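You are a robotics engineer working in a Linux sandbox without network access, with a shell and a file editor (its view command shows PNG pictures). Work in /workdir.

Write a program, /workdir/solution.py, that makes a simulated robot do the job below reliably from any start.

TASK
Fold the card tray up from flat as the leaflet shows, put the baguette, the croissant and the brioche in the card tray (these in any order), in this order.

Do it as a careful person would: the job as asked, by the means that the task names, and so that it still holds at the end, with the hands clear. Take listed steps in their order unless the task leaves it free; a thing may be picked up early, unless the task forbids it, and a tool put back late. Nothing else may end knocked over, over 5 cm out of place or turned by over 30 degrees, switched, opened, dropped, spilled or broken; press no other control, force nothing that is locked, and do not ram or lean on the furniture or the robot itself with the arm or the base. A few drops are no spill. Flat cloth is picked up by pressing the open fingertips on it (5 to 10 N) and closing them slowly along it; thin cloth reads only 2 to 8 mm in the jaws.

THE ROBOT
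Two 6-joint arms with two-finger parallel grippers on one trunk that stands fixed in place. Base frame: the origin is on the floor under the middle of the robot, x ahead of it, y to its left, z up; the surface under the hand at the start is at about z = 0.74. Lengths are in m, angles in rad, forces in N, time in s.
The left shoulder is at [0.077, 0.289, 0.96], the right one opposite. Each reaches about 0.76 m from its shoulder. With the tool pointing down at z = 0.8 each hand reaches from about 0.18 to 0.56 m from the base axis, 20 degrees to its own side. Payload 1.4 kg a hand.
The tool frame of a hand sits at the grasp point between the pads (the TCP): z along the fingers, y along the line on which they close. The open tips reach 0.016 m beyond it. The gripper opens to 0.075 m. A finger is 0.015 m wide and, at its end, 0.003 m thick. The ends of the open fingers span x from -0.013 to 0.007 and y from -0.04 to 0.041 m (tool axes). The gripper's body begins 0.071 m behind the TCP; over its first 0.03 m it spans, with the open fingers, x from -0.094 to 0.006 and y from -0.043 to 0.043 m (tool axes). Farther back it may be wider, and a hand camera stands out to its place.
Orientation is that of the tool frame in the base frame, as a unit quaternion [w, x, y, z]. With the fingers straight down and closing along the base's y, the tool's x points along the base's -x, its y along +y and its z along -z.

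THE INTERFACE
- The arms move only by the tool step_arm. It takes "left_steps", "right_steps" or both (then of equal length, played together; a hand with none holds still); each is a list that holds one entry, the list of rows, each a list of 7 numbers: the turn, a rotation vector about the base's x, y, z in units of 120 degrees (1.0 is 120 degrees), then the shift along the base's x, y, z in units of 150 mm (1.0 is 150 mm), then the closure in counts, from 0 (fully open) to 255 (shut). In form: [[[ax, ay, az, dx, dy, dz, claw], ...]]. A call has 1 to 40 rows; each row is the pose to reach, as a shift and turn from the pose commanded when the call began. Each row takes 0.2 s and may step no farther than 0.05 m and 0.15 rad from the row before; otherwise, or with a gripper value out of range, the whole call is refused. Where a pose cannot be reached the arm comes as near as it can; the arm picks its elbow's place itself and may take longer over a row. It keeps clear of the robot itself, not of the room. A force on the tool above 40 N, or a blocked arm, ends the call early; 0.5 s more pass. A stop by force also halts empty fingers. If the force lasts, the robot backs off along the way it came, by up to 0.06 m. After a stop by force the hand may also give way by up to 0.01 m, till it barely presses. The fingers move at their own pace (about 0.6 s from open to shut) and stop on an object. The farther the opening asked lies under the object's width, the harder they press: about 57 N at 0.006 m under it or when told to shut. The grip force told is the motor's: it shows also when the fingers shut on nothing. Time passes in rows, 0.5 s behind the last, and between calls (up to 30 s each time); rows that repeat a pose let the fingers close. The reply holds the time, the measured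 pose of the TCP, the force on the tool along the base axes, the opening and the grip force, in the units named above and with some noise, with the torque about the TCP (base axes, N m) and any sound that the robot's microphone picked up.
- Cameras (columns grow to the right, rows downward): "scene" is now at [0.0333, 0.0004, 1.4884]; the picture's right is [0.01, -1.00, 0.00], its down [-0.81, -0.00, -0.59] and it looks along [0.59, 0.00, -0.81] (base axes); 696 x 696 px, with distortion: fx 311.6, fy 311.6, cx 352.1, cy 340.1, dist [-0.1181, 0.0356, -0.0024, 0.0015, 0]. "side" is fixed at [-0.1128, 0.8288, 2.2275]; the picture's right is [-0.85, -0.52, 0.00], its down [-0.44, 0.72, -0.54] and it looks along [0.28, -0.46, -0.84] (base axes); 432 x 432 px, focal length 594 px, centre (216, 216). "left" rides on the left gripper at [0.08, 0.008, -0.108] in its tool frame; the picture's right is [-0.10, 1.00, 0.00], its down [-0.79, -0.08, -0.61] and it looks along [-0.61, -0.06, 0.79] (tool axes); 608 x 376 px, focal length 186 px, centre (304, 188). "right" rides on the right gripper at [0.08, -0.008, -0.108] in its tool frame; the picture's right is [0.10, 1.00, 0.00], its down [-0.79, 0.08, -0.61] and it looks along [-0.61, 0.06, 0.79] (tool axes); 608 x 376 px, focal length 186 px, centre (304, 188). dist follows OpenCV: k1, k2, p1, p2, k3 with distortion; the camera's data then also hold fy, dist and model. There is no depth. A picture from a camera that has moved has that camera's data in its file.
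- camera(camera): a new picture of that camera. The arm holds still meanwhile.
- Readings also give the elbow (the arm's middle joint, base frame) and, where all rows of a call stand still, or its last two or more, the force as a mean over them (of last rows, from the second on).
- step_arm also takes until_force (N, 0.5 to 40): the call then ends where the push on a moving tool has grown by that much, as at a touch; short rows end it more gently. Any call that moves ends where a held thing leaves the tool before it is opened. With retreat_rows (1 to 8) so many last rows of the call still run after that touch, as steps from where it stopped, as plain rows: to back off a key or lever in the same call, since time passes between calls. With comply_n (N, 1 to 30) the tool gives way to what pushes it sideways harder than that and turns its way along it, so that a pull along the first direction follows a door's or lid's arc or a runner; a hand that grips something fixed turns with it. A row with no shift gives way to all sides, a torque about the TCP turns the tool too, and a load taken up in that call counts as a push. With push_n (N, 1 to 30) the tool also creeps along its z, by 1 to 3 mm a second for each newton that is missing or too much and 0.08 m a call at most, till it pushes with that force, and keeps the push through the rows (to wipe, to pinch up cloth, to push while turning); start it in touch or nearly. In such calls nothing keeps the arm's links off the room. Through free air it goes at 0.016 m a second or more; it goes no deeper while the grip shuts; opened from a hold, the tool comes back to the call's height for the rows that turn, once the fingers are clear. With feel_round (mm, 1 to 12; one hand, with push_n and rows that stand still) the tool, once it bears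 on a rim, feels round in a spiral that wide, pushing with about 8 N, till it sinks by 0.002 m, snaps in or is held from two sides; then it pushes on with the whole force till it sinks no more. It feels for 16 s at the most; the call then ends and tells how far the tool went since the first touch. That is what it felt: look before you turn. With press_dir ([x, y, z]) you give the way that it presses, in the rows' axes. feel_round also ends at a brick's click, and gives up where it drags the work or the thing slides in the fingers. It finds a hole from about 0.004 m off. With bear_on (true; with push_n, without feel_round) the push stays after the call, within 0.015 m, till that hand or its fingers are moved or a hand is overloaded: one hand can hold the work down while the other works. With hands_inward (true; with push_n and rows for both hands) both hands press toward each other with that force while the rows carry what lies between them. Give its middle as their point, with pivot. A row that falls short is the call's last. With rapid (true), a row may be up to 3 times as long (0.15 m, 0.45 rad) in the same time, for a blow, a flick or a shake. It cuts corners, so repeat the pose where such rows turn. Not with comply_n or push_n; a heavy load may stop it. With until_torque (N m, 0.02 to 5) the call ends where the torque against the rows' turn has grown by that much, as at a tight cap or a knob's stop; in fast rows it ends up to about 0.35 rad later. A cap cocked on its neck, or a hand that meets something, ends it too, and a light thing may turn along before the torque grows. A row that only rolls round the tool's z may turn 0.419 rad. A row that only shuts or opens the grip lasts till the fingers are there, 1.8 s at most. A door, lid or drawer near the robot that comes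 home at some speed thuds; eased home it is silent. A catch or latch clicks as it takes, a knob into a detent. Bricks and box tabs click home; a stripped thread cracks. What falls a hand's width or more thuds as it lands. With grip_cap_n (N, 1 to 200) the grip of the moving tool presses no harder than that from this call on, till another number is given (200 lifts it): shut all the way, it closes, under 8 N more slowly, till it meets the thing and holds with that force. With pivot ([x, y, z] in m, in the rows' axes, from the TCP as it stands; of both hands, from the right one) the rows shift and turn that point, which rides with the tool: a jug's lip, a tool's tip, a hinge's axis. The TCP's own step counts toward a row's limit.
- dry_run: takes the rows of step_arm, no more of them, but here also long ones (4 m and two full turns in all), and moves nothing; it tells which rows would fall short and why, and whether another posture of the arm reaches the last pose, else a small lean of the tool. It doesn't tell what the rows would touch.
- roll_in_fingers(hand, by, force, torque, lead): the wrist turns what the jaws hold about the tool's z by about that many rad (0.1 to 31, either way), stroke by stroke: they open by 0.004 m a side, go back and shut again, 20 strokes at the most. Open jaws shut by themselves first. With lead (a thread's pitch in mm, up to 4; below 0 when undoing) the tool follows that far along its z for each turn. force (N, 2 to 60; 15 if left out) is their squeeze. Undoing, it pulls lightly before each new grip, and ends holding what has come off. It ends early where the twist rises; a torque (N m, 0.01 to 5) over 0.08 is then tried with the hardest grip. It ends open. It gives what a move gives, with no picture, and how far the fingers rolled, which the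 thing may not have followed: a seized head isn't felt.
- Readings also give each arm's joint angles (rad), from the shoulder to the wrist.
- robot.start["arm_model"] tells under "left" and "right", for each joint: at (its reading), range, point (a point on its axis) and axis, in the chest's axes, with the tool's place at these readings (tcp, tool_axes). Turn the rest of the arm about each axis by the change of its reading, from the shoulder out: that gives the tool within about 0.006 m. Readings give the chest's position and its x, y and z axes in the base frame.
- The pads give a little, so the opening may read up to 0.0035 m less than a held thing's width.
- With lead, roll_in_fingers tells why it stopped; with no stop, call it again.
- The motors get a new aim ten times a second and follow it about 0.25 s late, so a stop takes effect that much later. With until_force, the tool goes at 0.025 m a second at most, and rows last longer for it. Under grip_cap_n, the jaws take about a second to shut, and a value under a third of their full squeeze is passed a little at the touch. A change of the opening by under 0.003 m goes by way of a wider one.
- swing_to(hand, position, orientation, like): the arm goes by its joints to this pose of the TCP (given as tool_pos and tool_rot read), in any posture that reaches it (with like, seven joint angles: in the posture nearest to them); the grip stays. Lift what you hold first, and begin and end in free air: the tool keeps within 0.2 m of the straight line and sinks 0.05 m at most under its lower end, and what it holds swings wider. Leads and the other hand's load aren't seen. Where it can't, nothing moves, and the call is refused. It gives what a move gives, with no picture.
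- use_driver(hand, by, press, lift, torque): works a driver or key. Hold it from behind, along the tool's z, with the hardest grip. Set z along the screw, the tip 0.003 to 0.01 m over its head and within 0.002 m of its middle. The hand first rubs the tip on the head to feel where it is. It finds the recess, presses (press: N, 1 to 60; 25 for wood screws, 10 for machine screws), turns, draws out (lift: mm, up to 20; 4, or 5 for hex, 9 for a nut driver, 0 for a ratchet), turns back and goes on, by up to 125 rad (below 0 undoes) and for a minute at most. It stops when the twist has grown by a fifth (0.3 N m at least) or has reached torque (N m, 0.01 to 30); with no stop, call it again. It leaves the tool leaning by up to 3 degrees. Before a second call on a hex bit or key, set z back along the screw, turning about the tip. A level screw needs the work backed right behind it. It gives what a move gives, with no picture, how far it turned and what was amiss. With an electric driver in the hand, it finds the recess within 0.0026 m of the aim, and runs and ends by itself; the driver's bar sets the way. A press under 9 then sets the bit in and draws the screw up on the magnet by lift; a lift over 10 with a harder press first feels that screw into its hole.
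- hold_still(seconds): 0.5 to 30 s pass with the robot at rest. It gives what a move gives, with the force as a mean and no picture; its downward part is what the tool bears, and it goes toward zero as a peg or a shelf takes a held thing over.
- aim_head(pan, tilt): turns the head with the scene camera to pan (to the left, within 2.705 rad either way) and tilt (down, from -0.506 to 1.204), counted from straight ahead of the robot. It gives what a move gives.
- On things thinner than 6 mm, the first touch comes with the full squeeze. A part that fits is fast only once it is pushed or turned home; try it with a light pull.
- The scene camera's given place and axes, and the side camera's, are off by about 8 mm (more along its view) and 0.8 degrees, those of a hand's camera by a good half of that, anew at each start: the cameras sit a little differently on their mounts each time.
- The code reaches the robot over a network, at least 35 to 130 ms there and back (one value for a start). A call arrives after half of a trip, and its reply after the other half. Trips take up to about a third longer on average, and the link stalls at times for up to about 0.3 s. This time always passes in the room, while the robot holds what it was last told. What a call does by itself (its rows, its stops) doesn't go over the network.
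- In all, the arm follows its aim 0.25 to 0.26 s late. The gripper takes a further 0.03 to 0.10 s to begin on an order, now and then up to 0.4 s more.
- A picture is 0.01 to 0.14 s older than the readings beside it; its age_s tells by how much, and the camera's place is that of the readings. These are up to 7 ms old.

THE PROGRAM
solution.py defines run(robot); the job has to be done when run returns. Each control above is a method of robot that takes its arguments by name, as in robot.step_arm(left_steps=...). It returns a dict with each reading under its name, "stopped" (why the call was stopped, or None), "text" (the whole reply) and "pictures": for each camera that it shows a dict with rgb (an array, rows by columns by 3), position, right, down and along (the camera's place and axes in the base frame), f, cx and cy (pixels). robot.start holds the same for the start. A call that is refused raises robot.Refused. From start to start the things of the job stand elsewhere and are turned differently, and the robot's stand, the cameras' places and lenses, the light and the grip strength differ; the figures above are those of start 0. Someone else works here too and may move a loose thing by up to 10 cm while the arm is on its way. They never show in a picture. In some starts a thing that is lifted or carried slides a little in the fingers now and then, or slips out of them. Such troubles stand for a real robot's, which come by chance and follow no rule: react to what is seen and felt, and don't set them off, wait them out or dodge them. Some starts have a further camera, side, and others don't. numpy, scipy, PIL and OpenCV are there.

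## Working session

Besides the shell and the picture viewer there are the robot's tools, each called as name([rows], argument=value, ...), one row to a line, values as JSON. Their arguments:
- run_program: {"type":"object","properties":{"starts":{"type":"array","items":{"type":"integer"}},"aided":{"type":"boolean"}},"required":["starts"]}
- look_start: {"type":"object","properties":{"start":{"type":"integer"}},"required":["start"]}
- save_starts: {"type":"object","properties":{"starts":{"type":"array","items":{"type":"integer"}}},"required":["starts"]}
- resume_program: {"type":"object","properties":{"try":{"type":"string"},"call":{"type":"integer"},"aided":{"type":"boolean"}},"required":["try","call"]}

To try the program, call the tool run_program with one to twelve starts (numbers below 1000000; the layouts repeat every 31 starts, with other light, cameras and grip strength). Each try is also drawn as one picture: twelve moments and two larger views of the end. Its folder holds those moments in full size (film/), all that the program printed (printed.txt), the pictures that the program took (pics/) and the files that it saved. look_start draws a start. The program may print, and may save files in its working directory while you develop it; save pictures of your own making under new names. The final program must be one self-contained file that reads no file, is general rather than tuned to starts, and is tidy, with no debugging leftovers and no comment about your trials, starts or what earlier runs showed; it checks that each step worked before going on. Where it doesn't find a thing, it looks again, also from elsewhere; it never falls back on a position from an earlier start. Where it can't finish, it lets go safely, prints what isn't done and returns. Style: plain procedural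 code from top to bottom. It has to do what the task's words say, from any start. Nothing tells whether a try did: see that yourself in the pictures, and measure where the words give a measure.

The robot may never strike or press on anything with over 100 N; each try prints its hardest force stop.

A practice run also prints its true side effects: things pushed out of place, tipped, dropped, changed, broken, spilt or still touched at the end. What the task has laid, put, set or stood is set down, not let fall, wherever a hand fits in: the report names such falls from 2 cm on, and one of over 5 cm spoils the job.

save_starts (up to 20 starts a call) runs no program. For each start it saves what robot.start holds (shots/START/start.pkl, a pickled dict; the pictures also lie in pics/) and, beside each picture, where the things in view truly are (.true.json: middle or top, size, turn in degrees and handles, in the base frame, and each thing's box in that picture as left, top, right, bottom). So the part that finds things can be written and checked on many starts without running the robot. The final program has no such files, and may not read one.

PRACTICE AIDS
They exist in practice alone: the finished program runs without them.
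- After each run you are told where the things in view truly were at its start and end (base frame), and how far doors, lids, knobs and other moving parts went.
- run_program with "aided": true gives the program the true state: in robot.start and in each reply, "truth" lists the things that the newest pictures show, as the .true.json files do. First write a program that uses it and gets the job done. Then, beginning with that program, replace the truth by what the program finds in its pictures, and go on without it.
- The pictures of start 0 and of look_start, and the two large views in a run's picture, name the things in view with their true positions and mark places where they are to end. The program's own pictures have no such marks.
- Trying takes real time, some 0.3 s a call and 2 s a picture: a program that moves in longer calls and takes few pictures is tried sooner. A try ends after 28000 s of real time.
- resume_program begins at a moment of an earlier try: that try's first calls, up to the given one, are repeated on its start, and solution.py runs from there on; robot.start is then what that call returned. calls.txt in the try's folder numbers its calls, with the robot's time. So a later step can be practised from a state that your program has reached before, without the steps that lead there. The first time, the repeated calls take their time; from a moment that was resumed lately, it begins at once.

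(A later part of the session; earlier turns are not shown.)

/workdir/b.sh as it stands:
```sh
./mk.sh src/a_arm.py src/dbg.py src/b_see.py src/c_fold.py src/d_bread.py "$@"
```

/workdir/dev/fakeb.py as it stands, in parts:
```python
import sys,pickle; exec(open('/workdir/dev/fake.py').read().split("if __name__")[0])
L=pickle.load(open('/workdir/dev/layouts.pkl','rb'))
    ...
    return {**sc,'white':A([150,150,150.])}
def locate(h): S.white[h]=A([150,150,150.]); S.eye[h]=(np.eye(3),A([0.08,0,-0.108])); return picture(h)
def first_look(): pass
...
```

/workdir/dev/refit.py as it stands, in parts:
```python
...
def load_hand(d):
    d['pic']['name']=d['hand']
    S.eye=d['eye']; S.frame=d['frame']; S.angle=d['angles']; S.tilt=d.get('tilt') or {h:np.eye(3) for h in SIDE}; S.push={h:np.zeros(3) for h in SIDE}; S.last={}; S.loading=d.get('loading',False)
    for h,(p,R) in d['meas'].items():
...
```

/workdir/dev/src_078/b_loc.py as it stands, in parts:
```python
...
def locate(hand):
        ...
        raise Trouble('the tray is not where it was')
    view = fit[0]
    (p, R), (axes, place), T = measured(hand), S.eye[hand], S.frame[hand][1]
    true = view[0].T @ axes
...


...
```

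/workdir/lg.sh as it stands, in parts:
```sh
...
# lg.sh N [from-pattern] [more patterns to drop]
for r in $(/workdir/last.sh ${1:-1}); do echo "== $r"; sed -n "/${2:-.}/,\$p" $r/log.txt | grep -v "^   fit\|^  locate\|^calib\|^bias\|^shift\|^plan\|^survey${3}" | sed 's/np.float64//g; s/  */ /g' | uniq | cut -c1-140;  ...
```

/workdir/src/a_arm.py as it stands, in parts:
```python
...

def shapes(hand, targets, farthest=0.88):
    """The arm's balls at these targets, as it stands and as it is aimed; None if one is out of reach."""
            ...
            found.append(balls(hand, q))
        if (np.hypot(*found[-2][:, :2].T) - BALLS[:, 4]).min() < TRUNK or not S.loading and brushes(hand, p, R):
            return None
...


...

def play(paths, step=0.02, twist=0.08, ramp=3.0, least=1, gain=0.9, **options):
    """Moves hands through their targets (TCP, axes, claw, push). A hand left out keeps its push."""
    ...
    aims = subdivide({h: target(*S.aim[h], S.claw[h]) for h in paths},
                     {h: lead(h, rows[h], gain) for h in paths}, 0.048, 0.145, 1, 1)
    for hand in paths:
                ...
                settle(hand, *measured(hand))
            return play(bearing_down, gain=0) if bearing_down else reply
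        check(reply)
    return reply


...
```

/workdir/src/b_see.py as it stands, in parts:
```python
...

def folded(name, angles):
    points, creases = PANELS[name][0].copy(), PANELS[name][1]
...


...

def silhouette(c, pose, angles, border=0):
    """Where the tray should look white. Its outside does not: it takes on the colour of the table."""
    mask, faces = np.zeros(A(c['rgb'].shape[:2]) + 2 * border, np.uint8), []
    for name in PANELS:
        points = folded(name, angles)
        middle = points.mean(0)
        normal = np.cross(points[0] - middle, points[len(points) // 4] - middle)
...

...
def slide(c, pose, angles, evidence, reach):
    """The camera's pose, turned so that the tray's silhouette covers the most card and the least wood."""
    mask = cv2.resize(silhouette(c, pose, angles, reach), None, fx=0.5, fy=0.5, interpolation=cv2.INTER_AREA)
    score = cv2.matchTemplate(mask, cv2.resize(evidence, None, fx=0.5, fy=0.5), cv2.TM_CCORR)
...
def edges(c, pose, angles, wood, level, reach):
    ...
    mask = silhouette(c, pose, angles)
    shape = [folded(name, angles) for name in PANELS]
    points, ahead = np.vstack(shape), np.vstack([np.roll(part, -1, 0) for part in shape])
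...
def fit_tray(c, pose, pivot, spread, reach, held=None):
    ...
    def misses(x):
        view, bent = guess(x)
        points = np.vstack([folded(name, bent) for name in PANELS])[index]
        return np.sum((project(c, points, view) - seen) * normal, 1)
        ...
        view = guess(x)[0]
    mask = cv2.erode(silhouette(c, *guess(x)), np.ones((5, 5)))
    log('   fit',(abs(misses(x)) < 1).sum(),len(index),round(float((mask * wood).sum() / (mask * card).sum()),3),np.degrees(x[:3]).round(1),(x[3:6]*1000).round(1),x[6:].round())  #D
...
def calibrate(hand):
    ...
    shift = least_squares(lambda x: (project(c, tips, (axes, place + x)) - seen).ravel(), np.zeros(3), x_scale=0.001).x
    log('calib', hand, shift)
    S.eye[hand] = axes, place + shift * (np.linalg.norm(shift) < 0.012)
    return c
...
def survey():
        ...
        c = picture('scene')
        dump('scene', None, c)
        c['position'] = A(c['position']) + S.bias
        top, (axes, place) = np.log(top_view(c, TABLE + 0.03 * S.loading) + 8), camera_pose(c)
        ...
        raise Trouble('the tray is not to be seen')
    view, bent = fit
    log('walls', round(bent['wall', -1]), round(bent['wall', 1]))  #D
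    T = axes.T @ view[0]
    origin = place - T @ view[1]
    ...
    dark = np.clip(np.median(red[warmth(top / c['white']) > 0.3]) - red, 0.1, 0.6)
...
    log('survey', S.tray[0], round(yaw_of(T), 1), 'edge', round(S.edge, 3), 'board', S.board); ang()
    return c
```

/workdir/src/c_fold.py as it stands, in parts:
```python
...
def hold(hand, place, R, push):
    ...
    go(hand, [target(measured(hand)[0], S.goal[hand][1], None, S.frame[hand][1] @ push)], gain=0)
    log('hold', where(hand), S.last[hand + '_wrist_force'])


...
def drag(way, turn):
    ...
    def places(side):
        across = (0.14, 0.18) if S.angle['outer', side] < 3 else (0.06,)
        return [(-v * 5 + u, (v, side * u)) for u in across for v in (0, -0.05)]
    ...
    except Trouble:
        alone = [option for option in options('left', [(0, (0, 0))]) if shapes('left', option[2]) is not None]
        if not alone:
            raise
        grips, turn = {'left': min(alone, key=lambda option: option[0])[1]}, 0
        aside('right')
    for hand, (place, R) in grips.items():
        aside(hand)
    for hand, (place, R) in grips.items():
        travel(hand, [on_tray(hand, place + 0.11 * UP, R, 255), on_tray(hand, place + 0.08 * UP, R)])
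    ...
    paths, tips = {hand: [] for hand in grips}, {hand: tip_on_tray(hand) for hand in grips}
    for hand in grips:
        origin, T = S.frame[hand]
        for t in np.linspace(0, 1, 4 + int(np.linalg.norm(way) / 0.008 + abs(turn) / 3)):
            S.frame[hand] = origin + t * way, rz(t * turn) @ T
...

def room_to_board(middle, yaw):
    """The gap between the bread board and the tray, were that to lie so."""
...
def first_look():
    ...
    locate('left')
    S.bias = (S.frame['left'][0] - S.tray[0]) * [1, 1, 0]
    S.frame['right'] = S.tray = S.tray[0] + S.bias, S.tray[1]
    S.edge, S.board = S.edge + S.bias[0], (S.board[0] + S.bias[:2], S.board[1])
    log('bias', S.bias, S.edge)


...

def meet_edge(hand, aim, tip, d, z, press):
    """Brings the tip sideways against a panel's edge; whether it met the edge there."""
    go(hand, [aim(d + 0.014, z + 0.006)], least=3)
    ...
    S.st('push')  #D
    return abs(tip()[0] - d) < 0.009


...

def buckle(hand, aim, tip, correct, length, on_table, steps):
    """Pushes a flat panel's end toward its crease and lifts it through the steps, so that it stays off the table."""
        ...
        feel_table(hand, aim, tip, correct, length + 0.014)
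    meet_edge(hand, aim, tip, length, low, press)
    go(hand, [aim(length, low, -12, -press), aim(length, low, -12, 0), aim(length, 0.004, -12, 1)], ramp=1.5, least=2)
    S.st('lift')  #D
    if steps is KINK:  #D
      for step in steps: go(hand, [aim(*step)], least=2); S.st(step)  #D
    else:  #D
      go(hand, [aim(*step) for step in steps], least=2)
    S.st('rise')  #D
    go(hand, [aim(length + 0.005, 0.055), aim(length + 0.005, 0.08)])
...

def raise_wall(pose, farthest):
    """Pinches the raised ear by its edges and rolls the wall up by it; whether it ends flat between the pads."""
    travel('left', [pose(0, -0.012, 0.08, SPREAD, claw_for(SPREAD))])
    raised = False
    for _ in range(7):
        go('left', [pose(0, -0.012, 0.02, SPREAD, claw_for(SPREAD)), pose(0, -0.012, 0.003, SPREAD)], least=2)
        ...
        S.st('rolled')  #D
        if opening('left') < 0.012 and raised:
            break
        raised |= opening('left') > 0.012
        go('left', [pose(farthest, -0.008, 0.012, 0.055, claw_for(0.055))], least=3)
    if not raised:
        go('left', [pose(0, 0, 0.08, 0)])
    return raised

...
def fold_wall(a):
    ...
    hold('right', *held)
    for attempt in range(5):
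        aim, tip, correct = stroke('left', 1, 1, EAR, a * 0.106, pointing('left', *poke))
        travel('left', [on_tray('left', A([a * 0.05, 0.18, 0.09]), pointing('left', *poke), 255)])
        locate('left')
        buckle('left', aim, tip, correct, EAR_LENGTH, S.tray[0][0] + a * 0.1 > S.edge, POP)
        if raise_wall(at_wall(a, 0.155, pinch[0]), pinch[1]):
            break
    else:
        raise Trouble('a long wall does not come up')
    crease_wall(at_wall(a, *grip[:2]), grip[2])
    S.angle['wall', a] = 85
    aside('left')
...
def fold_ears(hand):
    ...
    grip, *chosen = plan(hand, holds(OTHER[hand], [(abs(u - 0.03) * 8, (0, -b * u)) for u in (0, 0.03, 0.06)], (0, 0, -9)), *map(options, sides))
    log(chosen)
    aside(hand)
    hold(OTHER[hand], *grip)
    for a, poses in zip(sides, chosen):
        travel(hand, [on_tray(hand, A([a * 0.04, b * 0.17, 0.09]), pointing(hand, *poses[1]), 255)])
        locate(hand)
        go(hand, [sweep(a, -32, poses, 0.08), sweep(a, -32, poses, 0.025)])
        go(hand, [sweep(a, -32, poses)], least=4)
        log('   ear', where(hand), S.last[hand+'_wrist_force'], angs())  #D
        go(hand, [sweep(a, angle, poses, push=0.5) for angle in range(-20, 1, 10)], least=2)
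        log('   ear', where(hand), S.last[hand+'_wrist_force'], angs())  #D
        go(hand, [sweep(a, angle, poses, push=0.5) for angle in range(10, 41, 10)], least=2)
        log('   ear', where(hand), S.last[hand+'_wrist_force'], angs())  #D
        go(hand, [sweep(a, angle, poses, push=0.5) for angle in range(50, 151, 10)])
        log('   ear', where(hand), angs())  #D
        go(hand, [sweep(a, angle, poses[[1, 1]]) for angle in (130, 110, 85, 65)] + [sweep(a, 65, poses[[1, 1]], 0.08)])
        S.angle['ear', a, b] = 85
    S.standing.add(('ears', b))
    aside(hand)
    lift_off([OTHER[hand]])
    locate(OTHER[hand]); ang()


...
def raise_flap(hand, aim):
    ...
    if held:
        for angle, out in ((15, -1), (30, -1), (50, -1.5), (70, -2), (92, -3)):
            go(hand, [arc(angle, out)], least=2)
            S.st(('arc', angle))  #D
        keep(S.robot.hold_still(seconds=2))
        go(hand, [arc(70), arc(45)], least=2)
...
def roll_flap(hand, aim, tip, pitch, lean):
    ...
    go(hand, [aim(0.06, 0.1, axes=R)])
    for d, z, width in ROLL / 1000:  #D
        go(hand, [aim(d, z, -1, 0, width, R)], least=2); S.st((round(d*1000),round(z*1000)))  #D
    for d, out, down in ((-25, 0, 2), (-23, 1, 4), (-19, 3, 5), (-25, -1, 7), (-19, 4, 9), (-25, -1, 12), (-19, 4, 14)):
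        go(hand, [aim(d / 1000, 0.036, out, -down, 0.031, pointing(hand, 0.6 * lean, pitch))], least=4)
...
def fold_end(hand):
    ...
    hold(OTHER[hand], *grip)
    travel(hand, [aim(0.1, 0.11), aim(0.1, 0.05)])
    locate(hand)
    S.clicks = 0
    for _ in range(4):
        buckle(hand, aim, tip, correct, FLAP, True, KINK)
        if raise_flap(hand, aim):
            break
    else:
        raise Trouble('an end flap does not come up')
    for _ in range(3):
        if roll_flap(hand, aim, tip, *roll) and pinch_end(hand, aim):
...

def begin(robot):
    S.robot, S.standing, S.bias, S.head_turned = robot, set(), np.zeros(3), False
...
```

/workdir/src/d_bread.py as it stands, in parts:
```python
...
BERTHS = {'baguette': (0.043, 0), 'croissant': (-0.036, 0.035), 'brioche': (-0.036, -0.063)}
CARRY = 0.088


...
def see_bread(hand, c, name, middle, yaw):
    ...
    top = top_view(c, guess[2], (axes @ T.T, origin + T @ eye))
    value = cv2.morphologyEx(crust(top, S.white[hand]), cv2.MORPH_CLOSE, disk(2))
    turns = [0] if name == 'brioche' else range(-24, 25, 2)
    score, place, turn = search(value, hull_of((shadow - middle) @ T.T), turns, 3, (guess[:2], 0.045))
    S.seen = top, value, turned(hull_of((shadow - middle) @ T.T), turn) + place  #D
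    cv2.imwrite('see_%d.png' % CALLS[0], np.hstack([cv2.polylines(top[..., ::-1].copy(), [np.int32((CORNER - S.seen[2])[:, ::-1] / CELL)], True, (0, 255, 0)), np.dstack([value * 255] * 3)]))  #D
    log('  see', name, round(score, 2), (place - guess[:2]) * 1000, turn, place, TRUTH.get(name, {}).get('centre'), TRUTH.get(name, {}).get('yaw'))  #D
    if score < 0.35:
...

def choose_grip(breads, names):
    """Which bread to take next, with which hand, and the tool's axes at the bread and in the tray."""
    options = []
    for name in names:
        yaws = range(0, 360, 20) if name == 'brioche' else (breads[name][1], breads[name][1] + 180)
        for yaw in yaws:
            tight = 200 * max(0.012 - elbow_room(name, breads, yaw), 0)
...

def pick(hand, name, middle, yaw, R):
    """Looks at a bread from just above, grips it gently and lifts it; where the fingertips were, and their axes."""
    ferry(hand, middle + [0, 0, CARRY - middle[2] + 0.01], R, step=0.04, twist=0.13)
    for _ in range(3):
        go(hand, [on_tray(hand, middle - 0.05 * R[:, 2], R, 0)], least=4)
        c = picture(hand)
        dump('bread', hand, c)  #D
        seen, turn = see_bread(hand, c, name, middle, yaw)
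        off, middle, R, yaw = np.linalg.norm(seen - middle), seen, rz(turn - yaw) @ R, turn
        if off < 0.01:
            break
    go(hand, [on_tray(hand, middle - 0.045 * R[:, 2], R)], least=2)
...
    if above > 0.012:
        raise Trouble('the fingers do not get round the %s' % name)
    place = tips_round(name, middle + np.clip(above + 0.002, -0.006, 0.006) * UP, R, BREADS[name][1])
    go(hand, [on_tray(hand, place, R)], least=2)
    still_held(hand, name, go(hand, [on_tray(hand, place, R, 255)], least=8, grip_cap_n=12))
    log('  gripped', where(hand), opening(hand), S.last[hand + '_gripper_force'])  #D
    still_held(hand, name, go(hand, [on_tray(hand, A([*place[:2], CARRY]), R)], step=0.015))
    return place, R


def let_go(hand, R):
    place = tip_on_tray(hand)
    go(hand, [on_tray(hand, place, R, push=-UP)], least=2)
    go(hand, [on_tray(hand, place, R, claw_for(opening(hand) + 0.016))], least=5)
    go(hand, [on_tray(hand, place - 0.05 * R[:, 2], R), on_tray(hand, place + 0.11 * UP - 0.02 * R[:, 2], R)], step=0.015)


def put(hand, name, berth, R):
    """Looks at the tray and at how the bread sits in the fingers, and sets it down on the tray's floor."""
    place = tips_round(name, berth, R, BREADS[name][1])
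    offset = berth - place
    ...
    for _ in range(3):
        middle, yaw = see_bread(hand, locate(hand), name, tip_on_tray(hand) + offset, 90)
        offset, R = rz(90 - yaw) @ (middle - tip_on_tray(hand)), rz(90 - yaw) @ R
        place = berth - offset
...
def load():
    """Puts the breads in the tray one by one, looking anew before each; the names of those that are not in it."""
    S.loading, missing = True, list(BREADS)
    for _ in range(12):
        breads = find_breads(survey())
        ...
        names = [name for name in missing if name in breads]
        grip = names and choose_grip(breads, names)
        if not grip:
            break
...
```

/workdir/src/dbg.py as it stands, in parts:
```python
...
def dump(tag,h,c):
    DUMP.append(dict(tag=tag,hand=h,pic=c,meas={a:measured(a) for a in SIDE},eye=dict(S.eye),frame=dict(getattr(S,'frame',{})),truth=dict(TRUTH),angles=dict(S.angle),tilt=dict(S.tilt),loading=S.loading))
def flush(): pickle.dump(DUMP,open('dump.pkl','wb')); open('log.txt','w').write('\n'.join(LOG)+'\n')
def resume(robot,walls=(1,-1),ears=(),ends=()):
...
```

```bash
cd /workdir; grep -n "ear \[" -B1 runs/074_start11/log.txt | sed 's/np.float64//g; s/  */ /g' | cut -c1-150 | head -40; grep -h "ear \[" runs/074_start2/log.txt runs/074_start1/log.txt | awk 'NR%4==0' | sed 's/  */ /g'; grep -h "TROUBLE\|NOTE" runs/074_start{7,24}/log.txt | cut -c1-220
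```

```text
113- locate left [0.3847 0.1483 0.7412] [ 2.2 -1. -1.2]
114: ear [128.3 169.6 14.3] [-0.9, -0.7, 2.9] 
115: ear [ 87.3 177.4 8.9] [5.5, 0.0, -3.0] LBe=22
116: ear [ 42.5 160.4 14. ] [4.8, 0.7, -2.4] B=91 LBe=52
117: ear [66. 57.6 20.3] B=81 LBe=164
--
119- locate left [0.3868 0.1506 0.7398] [ 1.9 -1. -1.6]
120: ear [-133.7 168.7 11.3] [-0.3, -0.7, 3.0] LBe=83
121: ear [-89.4 177. 13.9] [-3.1, -0.1, 1.5] LFe=5
122: ear [-68.4 171.9 15.9] [-7.9, 4.2, 6.8] F=93 LFe=31
123: ear [-73.6 98.5 25.4] F=90 LFe=90
--
139- locate right [0.3899 0.1429 0.7461] [ 3.6 -0.2 -2.2]
140: ear [ 128.4 -166.4 15. ] [-1.1, -0.8, 1.5] F=86 LFe=48
141: ear [ 87.8 -180.7 6.5] [6.7, 2.9, -1.4] B=87 RBe=18
142: ear [ 42.1 -162.4 12.1] [5.3, 2.8, -2.3] B=91 RBe=49
143: ear [ 67.3 -54.4 24.3] B=81 RBe=166
--
145- locate right [0.3917 0.1406 0.7474] [ 4.1 -0.2 -2.5]
146: ear [-130.2 -170.5 11. ] [0.0, 0.6, 2.7] RBe=85
147: ear [ -89.4 -177.9 13.8] [-2.7, -2.4, 2.1] RFe=11
148: ear [ -44.1 -158.7 19.6] [-4.1, -3.6, 1.6] F=89 RFe=54
149: ear [-64.3 -56.3 19.3] F=85 RFe=153
 ear [66.5 58.4 21.8] F=78 RFe=163
 ear [-67.7 61.5 16.9] B=83 RBe=162
 ear [ 68.4 -56.2 23.9] F=77 LFe=162
 ear [-65. -57.2 19.2] B=80 LBe=158
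 ear [67.3 58.7 22.7] B=80 LBe=164
 ear [-65.9 60.9 17.5] F=80 LFe=164
 ear [ 66.8 -56.7 23.3] B=80 RBe=165
 ear [-62.7 -57.8 19. ] F=84 RFe=156
  NOTE right hand out of reach, approached as far as the arm can: row 31 (row 31: the arm would meet the robot's body; short by 0.003 m and 0.0 rad)
TROUBLE shift a pose is out of reach
  NOTE left hand out of reach, approached as far as the arm can: row 2 (row 2: the arm would meet the robot's body; short by 0.005 m and 0.017 rad)
TROUBLE fold_wall a pose is out of reach
  NOTE left hand out of reach, approached as far as the arm can: row 2 (row 2: the arm would meet the robot's body; short by 0.006 m and 0.017 rad)
TROUBLE fold_wall a pose is out of reach
  NOTE left hand out of reach, approached as far as the arm can: row 2 (row 2: the arm would meet the robot's body; short by 0.005 m and 0.017 rad)
TROUBLE fold_wall a pose is out of reach
TROUBLE a pose is out of reach
TROUBLE fold_ears the two hands cannot both reach the tray
TROUBLE fold_ears the two hands cannot both reach the tray
TROUBLE fold_ears the two hands cannot both reach the tray
TROUBLE the two hands cannot both reach the tray
```

```bash
cd /workdir; grep -h "out of reach" runs/0[5-7]*/log.txt runs/0[3-7]*/printed.txt 2>/dev/null | sed 's/[0-9.]\+/N/g' | sort | uniq -c | sort -rn | head -12 | cut -c1-260; grep -B6 -A1 "short by" runs/074_start7/log.txt | sed 's/  */ /g' | cut -c1-150 | head -40; grep -n "fall short\|would meet" runs/058*/printed.txt | head -3 | cut -c1-400
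```

```text
      9 TROUBLE a pose is out of reach
      5   NOTE left hand out of reach, approached as far as the arm can: row N (row N: the arm would meet the robot's body; short by N m and N rad)
      4   NOTE right hand out of reach, approached as far as the arm can: row N (row N: the arm would meet the robot's body; short by N m and N rad)
      3 TROUBLE fold_wall a pose is out of reach
      3   stop a pose is out of reach
      3   NOTE left hand out of reach, approached as far as the arm can: row N (row N: joint N at its end (N is at the shoulder); short by N m and N rad)
      1 TROUBLE shift a pose is out of reach
      1   !! out of reach right [N N N] [ N  N  N  N  N -N] N
      1   !! out of reach left [N N N] [ N  N  N  N  N -N] N
      1   !! out of reach left [N N N  ] [ N  N  N  N  N -N] N
plan 1.86 [-0.05 -0.14 0.001] [ 23. -31. -19.]
calib right [-0.0012 0.0005 -0.0011]
 fit 268 292 0.0 [-1.2 4.6 -3.8] [ -1.9 -11.6 -15.6] []
 locate right [0.505 0.2566 0.7566] [ 3.1 -3.6 3.8]
 fit 327 372 0.0 [-0.7 -0.2 0.2] [ 2.3 -1. 0.2] []
 locate left [0.5059 0.2452 0.7414] [-0. -0.6 2. ]
 NOTE right hand out of reach, approached as far as the arm can: row 31 (row 31: the arm would meet the robot's body; short by 0.003 m and 0.0 rad)
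TROUBLE shift a pose is out of reach
--
(0, 0) (0, 50) (0.08, 22, 56)
 fit 220 237 0.0 [-0.6 0.8 -0.1] [ 3.2 -10.7 -9.4] []
 locate right [0.3634 0.1651 0.7504] [ 4.5 -3. 3.7]
hold [ 17.4 -93.7 -0.1] [2.4, -1.0, 17.6]
 fit 207 240 0.0 [-0.2 0.4 -0.1] [2.2 2.1 1.2] []
 locate left [0.3646 0.1523 0.7398] [ 0. -0.9 2.1]
 NOTE left hand out of reach, approached as far as the arm can: row 2 (row 2: the arm would meet the robot's body; short by 0.005 m and 0.017 rad)
TROUBLE fold_wall a pose is out of reach
--
(0, 0) (0, 50) (0.08, 15, 56)
 fit 220 247 0.0 [ 0. 0.1 -0.1] [ 3.4 -10.3 -9.7] []
 locate right [0.3621 0.1637 0.7507] [ 4.5 -3. 3.8]
hold [ 16.9 -92.5 -0.1] [3.1, -0.9, 18.3]
 fit 199 247 0.0 [-0.2 0.1 -0. ] [2.6 2.1 0.7] []
 locate left [0.363 0.1513 0.7403] [ 0.2 -1. 2.1]
 NOTE left hand out of reach, approached as far as the arm can: row 2 (row 2: the arm would meet the robot's body; short by 0.006 m and 0.017 rad)
TROUBLE fold_wall a pose is out of reach
--
(0, 0) (0, 50) (0.04, 22, 58)
 fit 216 249 0.0 [-0. 0. 0.] [ 3.9 -10.6 -10. ] []
 locate right [0.3607 0.1628 0.751 ] [ 4.5 -3.1 3.8]
hold [ 17. -93.5 -0.5] [2.6, -0.5, 18.9]
 fit 184 239 0.0 [ 0.1 -0.2 0.1] [1.7 1.8 0.6] []
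 locate left [0.363 0.1504 0.7404] [ 0.2 -0.8 2.1]
 NOTE left hand out of reach, approached as far as the arm can: row 2 (row 2: the arm would meet the robot's body; short by 0.005 m and 0.017 rad)
TROUBLE fold_wall a pose is out of reach
```

```bash
cd /workdir; python3 - <<'E'
import sys; sys.path.insert(0,'/workdir/dev')
from ed import Ed
with Ed('a_arm.py') as e:
  e.r("def shapes(hand, targets, farthest=0.88):","def shapes(hand, targets, farthest=0.88, careful=True):")
  e.r("or not S.loading and brushes","or careful and brushes")
  e.r('''def play(paths''','''def off_the_body(hand, aims):
    """The aims, those nearest to the robot moved out a little if the arm would meet its body."""
    room = A([(balls(hand, inverse(hand, p, R)[0])[:, 0] - BALLS[:, 4]).min() for p, R, _, _ in aims])
    nearest = np.nonzero(room < min(room.min() + 0.02, 0.22))[0]
    for _ in range(4 if len(nearest) and min(aim[0][2] for aim in aims) < 0.87 else 0):
        rows = [row(hand, *aims[k][:3]) for k in nearest[-40:]]
        if 'body' not in S.robot.dry_run(**{hand + '_steps': [rows]})['text']:
            break
        log('  nudge', hand, round(room.min(), 3))  #D
        for k in nearest:
            aims[k][0][0] += 0.003
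    return aims


def play(paths''')
  e.r("{h: lead(h, rows[h], gain) for h in paths}","{h: off_the_body(h, lead(h, rows[h], gain)) for h in paths}")
  e.r('''            return play(bearing_down, gain=0) if bearing_down else reply
''','''            if bearing_down:
                play(bearing_down, gain=0)
            return reply
''')
with Ed('b_see.py') as e:
  e.r('''def folded(name''','''def known():
    """The panels that are not in the midst of being folded."""
    return [name for name, (_, creases) in PANELS.items() if not any(crease[0] in S.unsure for crease in creases)]


def folded(name''')
  e.r("def silhouette(c, pose, angles, border=0):","def silhouette(c, pose, angles, names=PANELS, border=0):")
  e.r("    for name in PANELS:\n        points = folded(name, angles)\n        middle","    for name in names:\n        points = folded(name, angles)\n        middle")
  e.r("silhouette(c, pose, angles, reach)","silhouette(c, pose, angles, border=reach)")
  e.r("shape = [folded(name, angles) for name in PANELS]","shape = [folded(name, angles) for name in known()]")
  e.r("np.vstack([folded(name, bent) for name in PANELS])[index]","np.vstack([folded(name, bent) for name in known()])[index]")
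  e.r("cv2.erode(silhouette(c, *guess(x)), np.ones((5, 5)))","cv2.erode(silhouette(c, *guess(x), known()), np.ones((5, 5)))")
  e.r('''    S.board = find_shape(np.float32(dark * (1 + (warmth(top / c['white']) > 0.03))), BOARD)[1:]''','''    S.board = find_shape(np.maximum(np.float32(dark * (1 + (warmth(top / c['white']) > 0.03))), crust(top, c['white'])), BOARD)[1:]''')
  e.r('''    log('survey', S.tray[0], round(yaw_of(T), 1), 'edge', round(S.edge, 3), 'board', S.board); ang()''','''    log('survey', S.tray[0], round(yaw_of(T), 1), 'edge', round(S.edge, 3), 'board', S.board, TRUTH.get('wooden bread board', {}).get('centre')); ang()  #D''')
  e.r("        dump('scene', None, c)\n","        dump('scene', None, c)  #D\n")
  e.r("    log('calib', hand, shift)\n","    log('calib', hand, shift)  #D\n")
  e.r("    log('walls', round(bent['wall', -1]), round(bent['wall', 1]))  #D\n","")
  e.r("    view, bent = fit\n","    view = fit[0]\n")
with Ed('c_fold.py') as e:
  e.r("    log('hold', where(hand), S.last[hand + '_wrist_force'])\n","    log('hold', where(hand), S.last[hand + '_wrist_force'])  #D\n")
  e.r("across = (0.14, 0.18) if S.angle['outer', side] < 3 else (0.06,)","across = (0.14, 0.18) if S.angle['top', side] == 0 else (0.06,)")
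  e.r('''        alone = [option for option in options('left', [(0, (0, 0))]) if shapes('left', option[2]) is not None]
        if not alone:
            raise
        grips, turn = {'left': min(alone, key=lambda option: option[0])[1]}, 0
        aside('right')
''','''        alone = [(cost, hand, grip) for hand in SIDE for cost, grip, targets in options(hand, [(0, (0, 0))])
                 if shapes(hand, targets) is not None]
        if not alone:
            raise
        _, hand, grip = min(alone, key=lambda option: option[0])
        grips, turn = {hand: grip}, 0
        aside(OTHER[hand])
''')
  e.r("    for hand, (place, R) in grips.items():\n        aside(hand)\n","    for hand in grips:\n        aside(hand)\n")
  e.fn('room_to_board','''def room_to_board(middle, yaw, board):
    """The gap between the bread board and the tray, were they to lie so. The blank needs room for a finger as well."""
    board = np.float32(board[0] + turned(BOARD, board[1]))
    tray = hull_of(middle + turned(footprint(S.angle) if S.loading else np.vstack([footprint({}), [0, -0.225]]), yaw))
    return min(-cv2.pointPolygonTest(one, corner.tolist(), True)
               for one, other in ((board, tray), (tray, board)) for corner in other)


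def place_for_tray(x, board):
    """The place at this distance that is nearest to the middle and leaves room to the board, on the way there too."""
    middle, yaw = S.tray[0][:2], yaw_of(S.tray[1])
    passing = min(0.008, room_to_board(middle, yaw, board))
    least, room = (0.02, 0.035) if S.loading else (0.11, 0.018)
    for y in np.arange(least, 0.5, 0.005):
        goal = A([x, y])
        if room_to_board(goal, 0, board) > room and all(
                room_to_board(middle + t * (goal - middle), (1 - t) * yaw, board) >= passing for t in (0.25, 0.5, 0.75)):
            return goal
    return A([x, middle[1]])
''')
  e.fn('shift','''def shift(x, nearer, farther, askew=3, board=None):
    """Lays the tray square at about this distance from the robot."""
    for _ in range(4):
        way, yaw = place_for_tray(x, board or S.board) - S.tray[0][:2], yaw_of(S.tray[1])
        log('shift', way + S.tray[0][:2], way, -yaw)  #D
        if -farther < way[0] < nearer and -0.02 < way[1] < 0.008 and abs(yaw) < askew:
            return
        drag(np.r_[way, 0], -yaw)


def push_board(way):
    """Pushes the bread board by its edge with the open fingertips, as nearly this way as they keep it straight."""
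    (middle, yaw), heading = S.board, bearing(*way)
    side = int(round((heading - yaw) / 90))
    normal = yaw + 90 * side
    along = polar(np.clip(heading, normal - 18, normal + 18))
    start = middle - along * (BOARD[2][side % 2] / (along @ polar(normal)) + 0.03)
    ends = [to_tray(np.r_[start + length * along, TABLE]) for length in (0, 0.03 + way @ along)]
    T, options = S.tray[1], []
    push = T.T @ np.r_[3.5 * along, 0]
    for hand, (flip, pitch), roll in product(SIDE, ((0, 0), (0, 15), (0, -12), (0, 30), (180, 32), (180, 42)), (0, 4, -4)):
        R = T.T @ rz(normal) @ ry(-pitch) @ rx(roll) @ rz(180 - flip) @ DOWN
        targets = [on_tray(hand, end + z * UP, R, push=push) for end in ends for z in (0, 0.09)]
        if shapes(hand, targets, 0.92, False) is not None:
            options.append((abs(pitch - 5) + 3 * abs(roll) + 10 * (hand == 'left'), hand, R))
    if not options:
        raise Trouble('the bread board is out of reach')
    _, hand, R = min(options, key=lambda option: option[0])
    log('push', hand, _, way, ends)  #D
    ferry(hand, ends[0] + 0.1 * UP, R, step=0.04, twist=0.13)
    go(hand, [on_tray(hand, ends[0] + 0.03 * UP, R, 0)])
    above = touch_down(hand, ends[0], R)
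    if above > 0.011:
        raise Trouble('the fingers do not get behind the bread board')
    start, end = (place + (above + 0.002) * UP for place in ends)
    go(hand, [on_tray(hand, start, R), on_tray(hand, start + 0.03 * (end - start) / np.linalg.norm(end - start), R, push=push / 2),
              on_tray(hand, end, R, push=push)], step=0.008, least=2)
    log('  pushed', where(hand), felt(hand))  #D
    end = tip_on_tray(hand) - push * 0.004
    go(hand, [on_tray(hand, end, R), on_tray(hand, end + 0.1 * UP, R)], least=3)
    survey()


def make_room(x):
    """Pushes the bread board to the right if it lies where the tray has to be for both hands to reach it."""
    for _ in range(4):
        lack = place_for_tray(x, S.board)[1] - 0.16
        if lack < 0.03:
            return
        if S.board_home is None:
            S.board_home = S.board
        push_board(A([0, -lack]))


def clear_up():
    """Draws the finished tray well onto the table and within reach of the bread, and puts the board back."""
    shift(max(0.37, S.edge + 0.11), 0.02, 0.02, 10, S.board_home)
    for _ in range(4):
        if S.board_home is None or np.linalg.norm(S.board_home[0] - S.board[0]) < 0.025:
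            return
        push_board(S.board_home[0] - S.board[0])
''')
  e.r("    log('bias', S.bias, S.edge)\n","    log('bias', S.bias, S.edge)  #D\n")
  e.r('''    S.bias = (S.frame['left'][0] - S.tray[0]) * [1, 1, 0]
    S.frame['right'] = S.tray = S.tray[0] + S.bias, S.tray[1]
    S.edge, S.board = S.edge + S.bias[0], (S.board[0] + S.bias[:2], S.board[1])
''','''    S.bias = (S.frame['left'][0] - S.tray[0]) * [1, 1, 0]
''')
  e.r('''    if steps is KINK:  #D
      for step in steps: go(hand, [aim(*step)], least=2); S.st(step)  #D
    else:  #D
      go(hand, [aim(*step) for step in steps], least=2)
''','''    go(hand, [aim(*step) for step in steps], least=rows)
''')
  e.r("def buckle(hand, aim, tip, correct, length, on_table, steps):","def buckle(hand, aim, tip, correct, length, on_table, steps, rows):")
  e.r('''    """Brings the tip sideways against a panel's edge; whether it met the edge there."""''','''    """Brings the tip sideways against a panel's edge."""''')
  e.r("    return abs(tip()[0] - d) < 0.009\n","")
  e.r("def meet_edge(hand, aim, tip, d, z, press):","def meet_edge(hand, aim, d, z, press):")
  e.r("meet_edge(hand, aim, tip, length, low, press)","meet_edge(hand, aim, length, low, press)")
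  e.r('''    for attempt in range(5):
        aim, tip, correct = stroke('left', 1, 1, EAR, a * 0.106, pointing('left', *poke))
        travel('left', [on_tray('left', A([a * 0.05, 0.18, 0.09]), pointing('left', *poke), 255)])
        locate('left')
        buckle('left', aim, tip, correct, EAR_LENGTH, S.tray[0][0] + a * 0.1 > S.edge, POP)
        if raise_wall(at_wall(a, 0.155, pinch[0]), pinch[1]):
            break
    else:
        raise Trouble('a long wall does not come up')
    crease_wall(at_wall(a, *grip[:2]), grip[2])
''','''    for _ in range(5):
        aim, tip, correct = stroke('left', 1, 1, EAR, a * 0.106, pointing('left', *poke))
        travel('left', [on_tray('left', A([a * 0.05, 0.18, 0.09]), pointing('left', *poke), 255)])
        locate('left')
        S.unsure.add(('ear', a, 1))
        if S.angle['wall', a] == 0:
            buckle('left', aim, tip, correct, EAR_LENGTH, S.tray[0][0] + a * 0.1 > S.edge, POP, 2)
        if raise_wall(a, at_wall(a, 0.155, pinch[0]), pinch[1]):
            break
    else:
        raise Trouble('a long wall does not come up')
    crease_wall(at_wall(a, *grip[:2]), grip[2])
''')
  e.r('''def raise_wall(pose, farthest):''','''def raise_wall(a, pose, farthest):''')
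  e.r('''    raised = False
    for _ in range(7):''','''    for _ in range(7):''')
  e.r('''        if opening('left') < 0.012 and raised:
            break
        raised |= opening('left') > 0.012
''','''        if opening('left') < 0.012 and S.angle['wall', a]:
            break
        if opening('left') > 0.012:
            S.angle['wall', a] = 40
            S.unsure.add(('wall', a))
''')
  e.r('''    if not raised:
        go('left', [pose(0, 0, 0.08, 0)])
    return raised''','''    if not S.angle['wall', a]:
        go('left', [pose(0, 0, 0.08, 0)])
    return S.angle['wall', a] > 0''')
  e.r("    log(chosen)\n","")
  i=e.t.index("        travel(hand, [on_tray(hand, A([a * 0.04, b * 0.17"); j=e.t.index("    S.standing.add(('ears', b))")
  e.t=e.t[:i]+'''        travel(hand, [on_tray(hand, A([a * 0.04, b * 0.17, 0.09]), pointing(hand, *poses[1]), 255)])
        locate(hand)
        S.unsure.add(('ear', a, b))
        for _ in range(3):
            go(hand, [sweep(a, -32, poses, 0.08), sweep(a, -32, poses, 0.025)])
            go(hand, [sweep(a, -32, poses)], least=4)
            go(hand, [sweep(a, angle, poses, push=0.5) for angle in range(-20, 41, 10)], least=2)
            log('   ear', where(hand), S.last[hand+'_wrist_force'], angs())  #D
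            go(hand, [sweep(a, angle, poses, push=0.5) for angle in range(50, 151, 10)])
            log('   ear', where(hand), angs())  #D
            far_round = b * tip_on_tray(hand)[1] < 0.075
            go(hand, [sweep(a, angle, poses[[1, 1]]) for angle in (130, 110, 85, 65)] + [sweep(a, 65, poses[[1, 1]], 0.08)])
            if far_round:
                break
        else:
            raise Trouble('an ear does not go round')
        S.angle['ear', a, b] = 85
'''+e.t[j:]
  e.r("    locate(OTHER[hand]); ang()\n","")
  e.r('''        for angle, out in ((15, -1), (30, -1), (50, -1.5), (70, -2), (92, -3)):
            go(hand, [arc(angle, out)], least=2)
            S.st(('arc', angle))  #D
''','''        go(hand, [arc(angle, out) for angle, out in ((15, -1), (30, -1), (50, -1.5), (70, -2), (92, -3))], least=4)
        S.st('arc')  #D
''')
  e.r('''    for d, z, width in ROLL / 1000:  #D
        go(hand, [aim(d, z, -1, 0, width, R)], least=2); S.st((round(d*1000),round(z*1000)))  #D
''','''    go(hand, [aim(d, z, -1, 0, width, R) for d, z, width in ROLL / 1000], least=4)
    S.st('rolled')  #D
''')
  e.r('''    S.clicks = 0
    for _ in range(4):
        buckle(hand, aim, tip, correct, FLAP, True, KINK)
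        if raise_flap(hand, aim):
            break
    else:
        raise Trouble('an end flap does not come up')
''','''    S.unsure.add(('outer', b))
    for _ in range(4 if S.angle['outer', b] == 0 else 0):
        S.clicks, S.angle['top', b] = 0, 45
        buckle(hand, aim, tip, correct, FLAP, True, KINK, 4)
        if raise_flap(hand, aim):
            S.angle['outer', b] = 45
            break
    if S.angle['outer', b] == 0:
        raise Trouble('an end flap does not come up')
''')
  e.r("travel(hand, [aim(0.1, 0.11), aim(0.1, 0.05)])","travel(hand, [aim(0.1, 0.11), aim(0.1, 0.06)])")
  e.r('''    S.angle.update({(name, b): 90 for name in ('outer', 'top', 'inner')})
''','''    S.angle.update({(name, b): 90 for name in ('outer', 'top', 'inner')})
    S.loading = S.angle['inner', -b] == 90
''')
  i=e.t.index("def begin(robot)"); e.t=e.t[:i].rstrip()+'\n'
with Ed('d_bread.py') as e:
  e.r("CARRY = 0.088\n","SQUEEZE = {'baguette': 6, 'croissant': 4, 'brioche': 4}\nCARRY = 0.088\n")
  e.r('''    turns = [0] if''','''    value[~top.any(2)] = 0.4
    turns = [0] if''')
  e.r("    cv2.imwrite('see_%d.png' % CALLS[0], np.hstack([cv2.polylines(top[..., ::-1].copy(), [np.int32((CORNER - S.seen[2])[:, ::-1] / CELL)], True, (0, 255, 0)), np.dstack([value * 255] * 3)]))  #D\n","    seen_picture(guess)  #D\n")
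  e.fn('choose_grip','''def cheapest(hand, name, middle, options):
    """The first of the options (cost, ..., axes) with which the hand reaches a bread there, and high above it."""
    for option in sorted(options, key=lambda option: option[0]):
        R = option[-1]
        targets = [on_tray(hand, tips_round(name, middle, R, 0.05) + z * UP, R) for z in (-0.005, CARRY)]
        if shapes(hand, targets, 0.92, False) is not None and all(abs(inverse(hand, *aim[:2])[0][5]) < 1.85 for aim in targets):
            return option
    return None


def choose_grip(breads, names):
    """Which bread to take next, with which hand, the tool's axes at the bread and in the tray, and its place there."""
    choices = []
    for name, hand in product(names, SIDE):
        (middle, yaw), berth = breads[name], berth_for(name, breads)
        turns = range(0, 360, 20) if name == 'brioche' else (yaw, yaw + 180)
        tight = {turn: 200 * max(0.012 - elbow_room(name, breads, turn), 0) for turn in turns}
        take = cheapest(hand, name, middle, [
            (tight[turn] + (pitch / 30) ** 2 + (roll / 15) ** 2, pitch, roll, rz(turn) @ ry(pitch) @ rx(roll) @ DOWN)
            for turn, pitch, roll in product(turns, range(-48, 49, 12), range(-24, 25, 6))])
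        if take is None:
            continue
        put = cheapest(hand, name, berth, [
            (((pitch - take[1]) / 20) ** 2 + ((roll - take[2]) / 20) ** 2 + (pitch / 60) ** 2 + (roll / 40) ** 2,
             rz(turn) @ ry(pitch) @ rx(roll) @ DOWN)
            for turn, pitch, roll in product((90, -90), range(-36, 37, 6), range(-18, 19, 6))])
        if put is not None:
            choices.append((take[0] + put[0] + names.index(name) + (hand == 'left') / 4, name, hand, take[-1], put[-1], berth))
            log('  option', name, hand, round(take[0], 2), take[1:3], round(put[0], 2))  #D
    return min(choices, key=lambda choice: choice[0])[1:] if choices else None
''')
  e.fn('pick','''def pick(hand, name, middle, yaw, R):
    """Looks at a bread from above and again with the fingers round it, grips it gently and lifts it.

    Gives where the fingertips were and their axes.
    """
    ferry(hand, A([*(middle - 0.05 * R[:, 2])[:2], CARRY + 0.01]), R, step=0.04, twist=0.13)
    for _ in range(3):
        go(hand, [on_tray(hand, middle - 0.05 * R[:, 2], R, 0)], least=4)
        seen, turn = see_bread(hand, picture(hand), name, middle, yaw)
        off, middle, R, yaw = np.linalg.norm(seen - middle), seen, rz(turn - yaw) @ R, turn
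        if off < 0.012:
            break
    go(hand, [on_tray(hand, middle - 0.045 * R[:, 2], R)], least=2)
    above = touch_down(hand, tips_round(name, middle, R, 0.075, 0.03), R)
    if above > 0.018:
        raise Trouble('the fingers do not get round the %s' % name)
    middle = see_bread(hand, picture(hand), name, middle + (above + 0.002) * UP, yaw)[0]
    place = tips_round(name, middle, R, BREADS[name][1])
    go(hand, [on_tray(hand, tip_on_tray(hand) + 0.002 * UP, R), on_tray(hand, place, R)], least=2)
    go(hand, [on_tray(hand, place, R, 255)], least=8, grip_cap_n=SQUEEZE[name])
    for _ in range(8):
        width = opening(hand)
        reply = keep(S.robot.hold_still(seconds=0.6))
        log('  gripped', where(hand), opening(hand), S.last[hand + '_gripper_force'])  #D
        if width - opening(hand) < 0.001:
            break
    still_held(hand, name, reply)
    still_held(hand, name, go(hand, [on_tray(hand, A([*place[:2], CARRY]), R)], step=0.015))
    return place, R
''')
  e.fn('let_go','''def let_go(hand, R):
    place, width = tip_on_tray(hand), opening(hand) + 0.016
    go(hand, [on_tray(hand, place, R, push=-UP)], least=2)
    for _ in range(4):
        go(hand, [on_tray(hand, place, R, claw_for(width))], least=4)
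        if opening(hand) > min(width, 0.075) - 0.003:
            break
    log('  let go', opening(hand), S.last[hand + '_gripper_force'])  #D
    go(hand, [on_tray(hand, place - 0.05 * R[:, 2], R), on_tray(hand, place + 0.11 * UP - 0.02 * R[:, 2], R)], step=0.015)
''')
  e.r('''        middle, yaw = see_bread(hand, locate(hand), name, tip_on_tray(hand) + offset, 90)
''','''        c = locate(hand, tip_on_tray(hand) + offset + 1.3 * loaf(name, 90))
        middle, yaw = see_bread(hand, c, name, tip_on_tray(hand) + offset, 90)
''')
  e.r('''    value = cv2.morphologyEx(crust(top, S.white''','''    dump('bread', hand, c)  #D
    value = cv2.morphologyEx(crust(top, S.white''')
  e.r("    S.loading, missing = True, list(BREADS)\n","    missing = list(BREADS)\n")
  e.r("        grip = names and choose_grip(breads, names)\n","        grip = choose_grip(breads, names)\n")
with Ed('dbg.py') as e:
  e.r("loading=S.loading))","loading=S.loading,unsure=set(S.unsure)))")
  e.t+='''
def seen_picture(guess):
    top,value,poly=S.seen; i,j=((CORNER-guess[:2])/CELL).astype(int)
    im=cv2.polylines(np.uint8(top[...,::-1]).copy(),[np.int32((CORNER-poly)[:,::-1]/CELL)],True,(0,255,0)); cut=(slice(max(i-60,0),i+60),slice(j-60,j+60))
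    cv2.imwrite('see_%03d.png'%CALLS[0],np.hstack([im[cut],np.uint8(np.dstack([value[cut]*255]*3))]))
'''
E
cat > src/e_run.py <<'E'


# ---------------------------------------------------------------- the job

def begin(robot):
    S.robot, S.standing, S.unsure, S.loading, S.clicks = robot, set(), set(), False, 0
    S.bias, S.head_turned, S.board_home = np.zeros(3), False, None
    S.aim, S.goal, S.push, S.wound, S.claw, S.eye, S.white = {}, {}, {}, {}, {}, {}, {}
    S.tilt = {hand: np.eye(3) for hand in SIDE}
    S.angle = {crease[0]: 0 for _, creases in PANELS.values() for crease in creases}
    keep(robot.start)
    for hand in SIDE:
        settle(hand, *measured(hand))
        S.claw[hand] = claw_for(opening(hand))


def back_off():
    """After trouble: lets go of what is held low over the table and takes both hands up."""
    for hand in SIDE:
        p, R = measured(hand)
        settle(hand, p, R)
        if 0.001 < opening(hand) < 0.06 and p[2] < 0.83:
            keep(S.robot.step_arm(**{hand + '_steps': [[[0] * 6 + [claw_for(opening(hand) + 0.015)]] * 5]}))
            S.claw[hand] = claw_for(opening(hand))
    for hand in SIDE:
        p, R = measured(hand)
        for way in ([0, 0, 0.07], [0.02, 0, 0.07], [-0.02, 0, 0.07]):
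            try:
                swing(hand, p + way, R)
                break
            except (Trouble, S.robot.Refused):
                continue


def attempt(step, *args, distance=None):
    """Does a step, with the tray first shifted to the distance if one is given; after trouble looks and begins anew."""
    for k in range(5):
        try:
            survey()
            if distance:
                x, nearer, farther = distance
                make_room(x)
                shift(x + 0.005 * (k > 1), nearer, farther / (1 + k % 2), 3 - k % 2)
            log('STEP', step.__name__, args)  #D
            step(*args)
            S.unsure.clear()
            return
        except (Trouble, S.robot.Refused) as trouble:
            log('TROUBLE', step.__name__, trouble)  #D
            back_off()
            if k == 4:
                raise Trouble(str(trouble))


def run(robot):
    begin(robot)
    undone = ['the tray is not folded', 'no bread is in it']
    try:
        for hand in SIDE:
            swing(hand, *parking(hand))
        attempt(first_look)
        edge = S.edge + S.bias[0]
        x = max(0.385, edge + 0.04)
        attempt(fold_wall, -1, distance=(max(0.37, edge + 0.04), 0.008, 0.01))
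        attempt(fold_wall, 1, distance=(x, 0.008, 0.022))
        for step, hand in ((fold_ears, 'left'), (fold_ears, 'right'), (fold_end, 'right'), (fold_end, 'left')):
            attempt(step, hand, distance=(x, 0.014, 0.025))
        del undone[0]
        attempt(clear_up)
        undone = ['the %s is not in the tray' % name for name in load()]
    except (Trouble, robot.Refused) as trouble:
        undone.append(str(trouble))
    finally:  #D
        flush()  #D
    print('Not done: ' + '; '.join(undone) if undone else 'Done: the tray is folded and the three breads are in it.')
E
python3 - <<'E'
import sys; sys.path.insert(0,'/workdir/dev')
from ed import Ed
with Ed('b_see.py') as e:
  e.fn('park','''def parking(hand):
    return A([0.2, SIDE[hand] * 0.5, 0.92]), rz(SIDE[hand] * 30) @ DOWN


def park(hand):
    p, R = S.goal[hand]
    if np.linalg.norm(p - parking(hand)[0]) > 0.01:
        travel(hand, [target([*p[:2], max(p[2], 0.88)], R), target(*parking(hand))])
''')
E
echo './mk.sh src/a_arm.py src/dbg.py src/b_see.py src/c_fold.py src/d_bread.py src/e_run.py "$@"' > b.sh
cat > src/m_b.py <<'E'

def run(robot):
  try:
    resume(robot,ears=(1,-1),ends=(1,-1))
    S.loading=True; survey()
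    S.board_home=S.board; push_board(A([0.0,-0.07]))
    attempt(clear_up)
    log('missing', load())
  finally: flush()
E
./b.sh src/m_b.py; sed -i 's/def locate(h): S.white/def locate(h,held=None): S.white/; s/^def first_look.*/def first_look(): pass\ndef shift(*a): pass/' dev/fakeb.py; sed -i "s/S.loading=d.get('loading',False)/S.loading=d.get('loading',False); S.unsure=d.get('unsure',set())/" dev/refit.py; python3 dev/fakeb.py 20 | grep -v "bread \|see \|gripped"| head -30; python3 dev/bv4.py 2>&1 | tail -3
```

```text
    #-1 resumed tray [0.389, 0.123, 0.741] -83.0 tilt 0 
push right 5 [ 0.   -0.07] [array([ 0.104 , -0.2752, -0.001 ]), array([ 0.104 , -0.3752, -0.001 ])]
  touch [ 104.  -275.2   -3. ] [ 104.     -275.2115   -1.    ] 0.075 [0, 0, 0]
  pushed [ 104.  -375.2   -1. ] [ 0.6275 -3.8784 -0.2288]
STEP clear_up ()
  option baguette right 0.16 (0, -6) 0.96
  option croissant right 0.0 (0, 0) 0.9
  option brioche right 0.0 (0, 0) 0.0
  touch [ 183.4 -402.5   14.9] [ 183.425  -402.4832   16.9198] 0.075 [0, 0, 0]
  touch [46.3  2.1  7.6] [46.272   2.0937  9.6498] 0.045 [0, 0, 0]
  let go 0.06088235294117647 0
  option croissant right 0.0 (0, 0) 0.9
  option brioche right 0.0 (0, 0) 0.0
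  touch [  12.2 -384.8   11. ] [  12.2352 -384.8114   13.    ] 0.075 [0, 0, 0]
  touch [-36.   39.9   2.3] [-36.      39.9443   4.2831] 0.045 [0, 0, 0]
  let go 0.06088235294117647 0
  option brioche right 0.0 (0, 0) 0.0
  touch [ 104.2 -368.2   11. ] [ 104.1837 -368.2199   13.    ] 0.075 [0, 0, 0]
  touch [-36. -63.   6.] [-36. -63.   8.] 0.045 [0, 0, 0]
  let go 0.06088235294117647 0
missing []
63 118.59999999999998
28 0.4 0.02 left 3.2 (-48, 12) 0.81 | right 0.64 (0, -12) 0.11 | right 0.0 (0, 0) 0.0
29 0.46 0.14 right 2.08 (-36, 12) 2.81 | right 0.0 (0, 0) 2.61 | left 2.56 (-48, 0) 0.72
30 0.37 0.02 right 0.0 (0, 0) 0.1 | right 0.0 (0, 0) 0.0 | left 5.12 (-48, 24) 1.01
```

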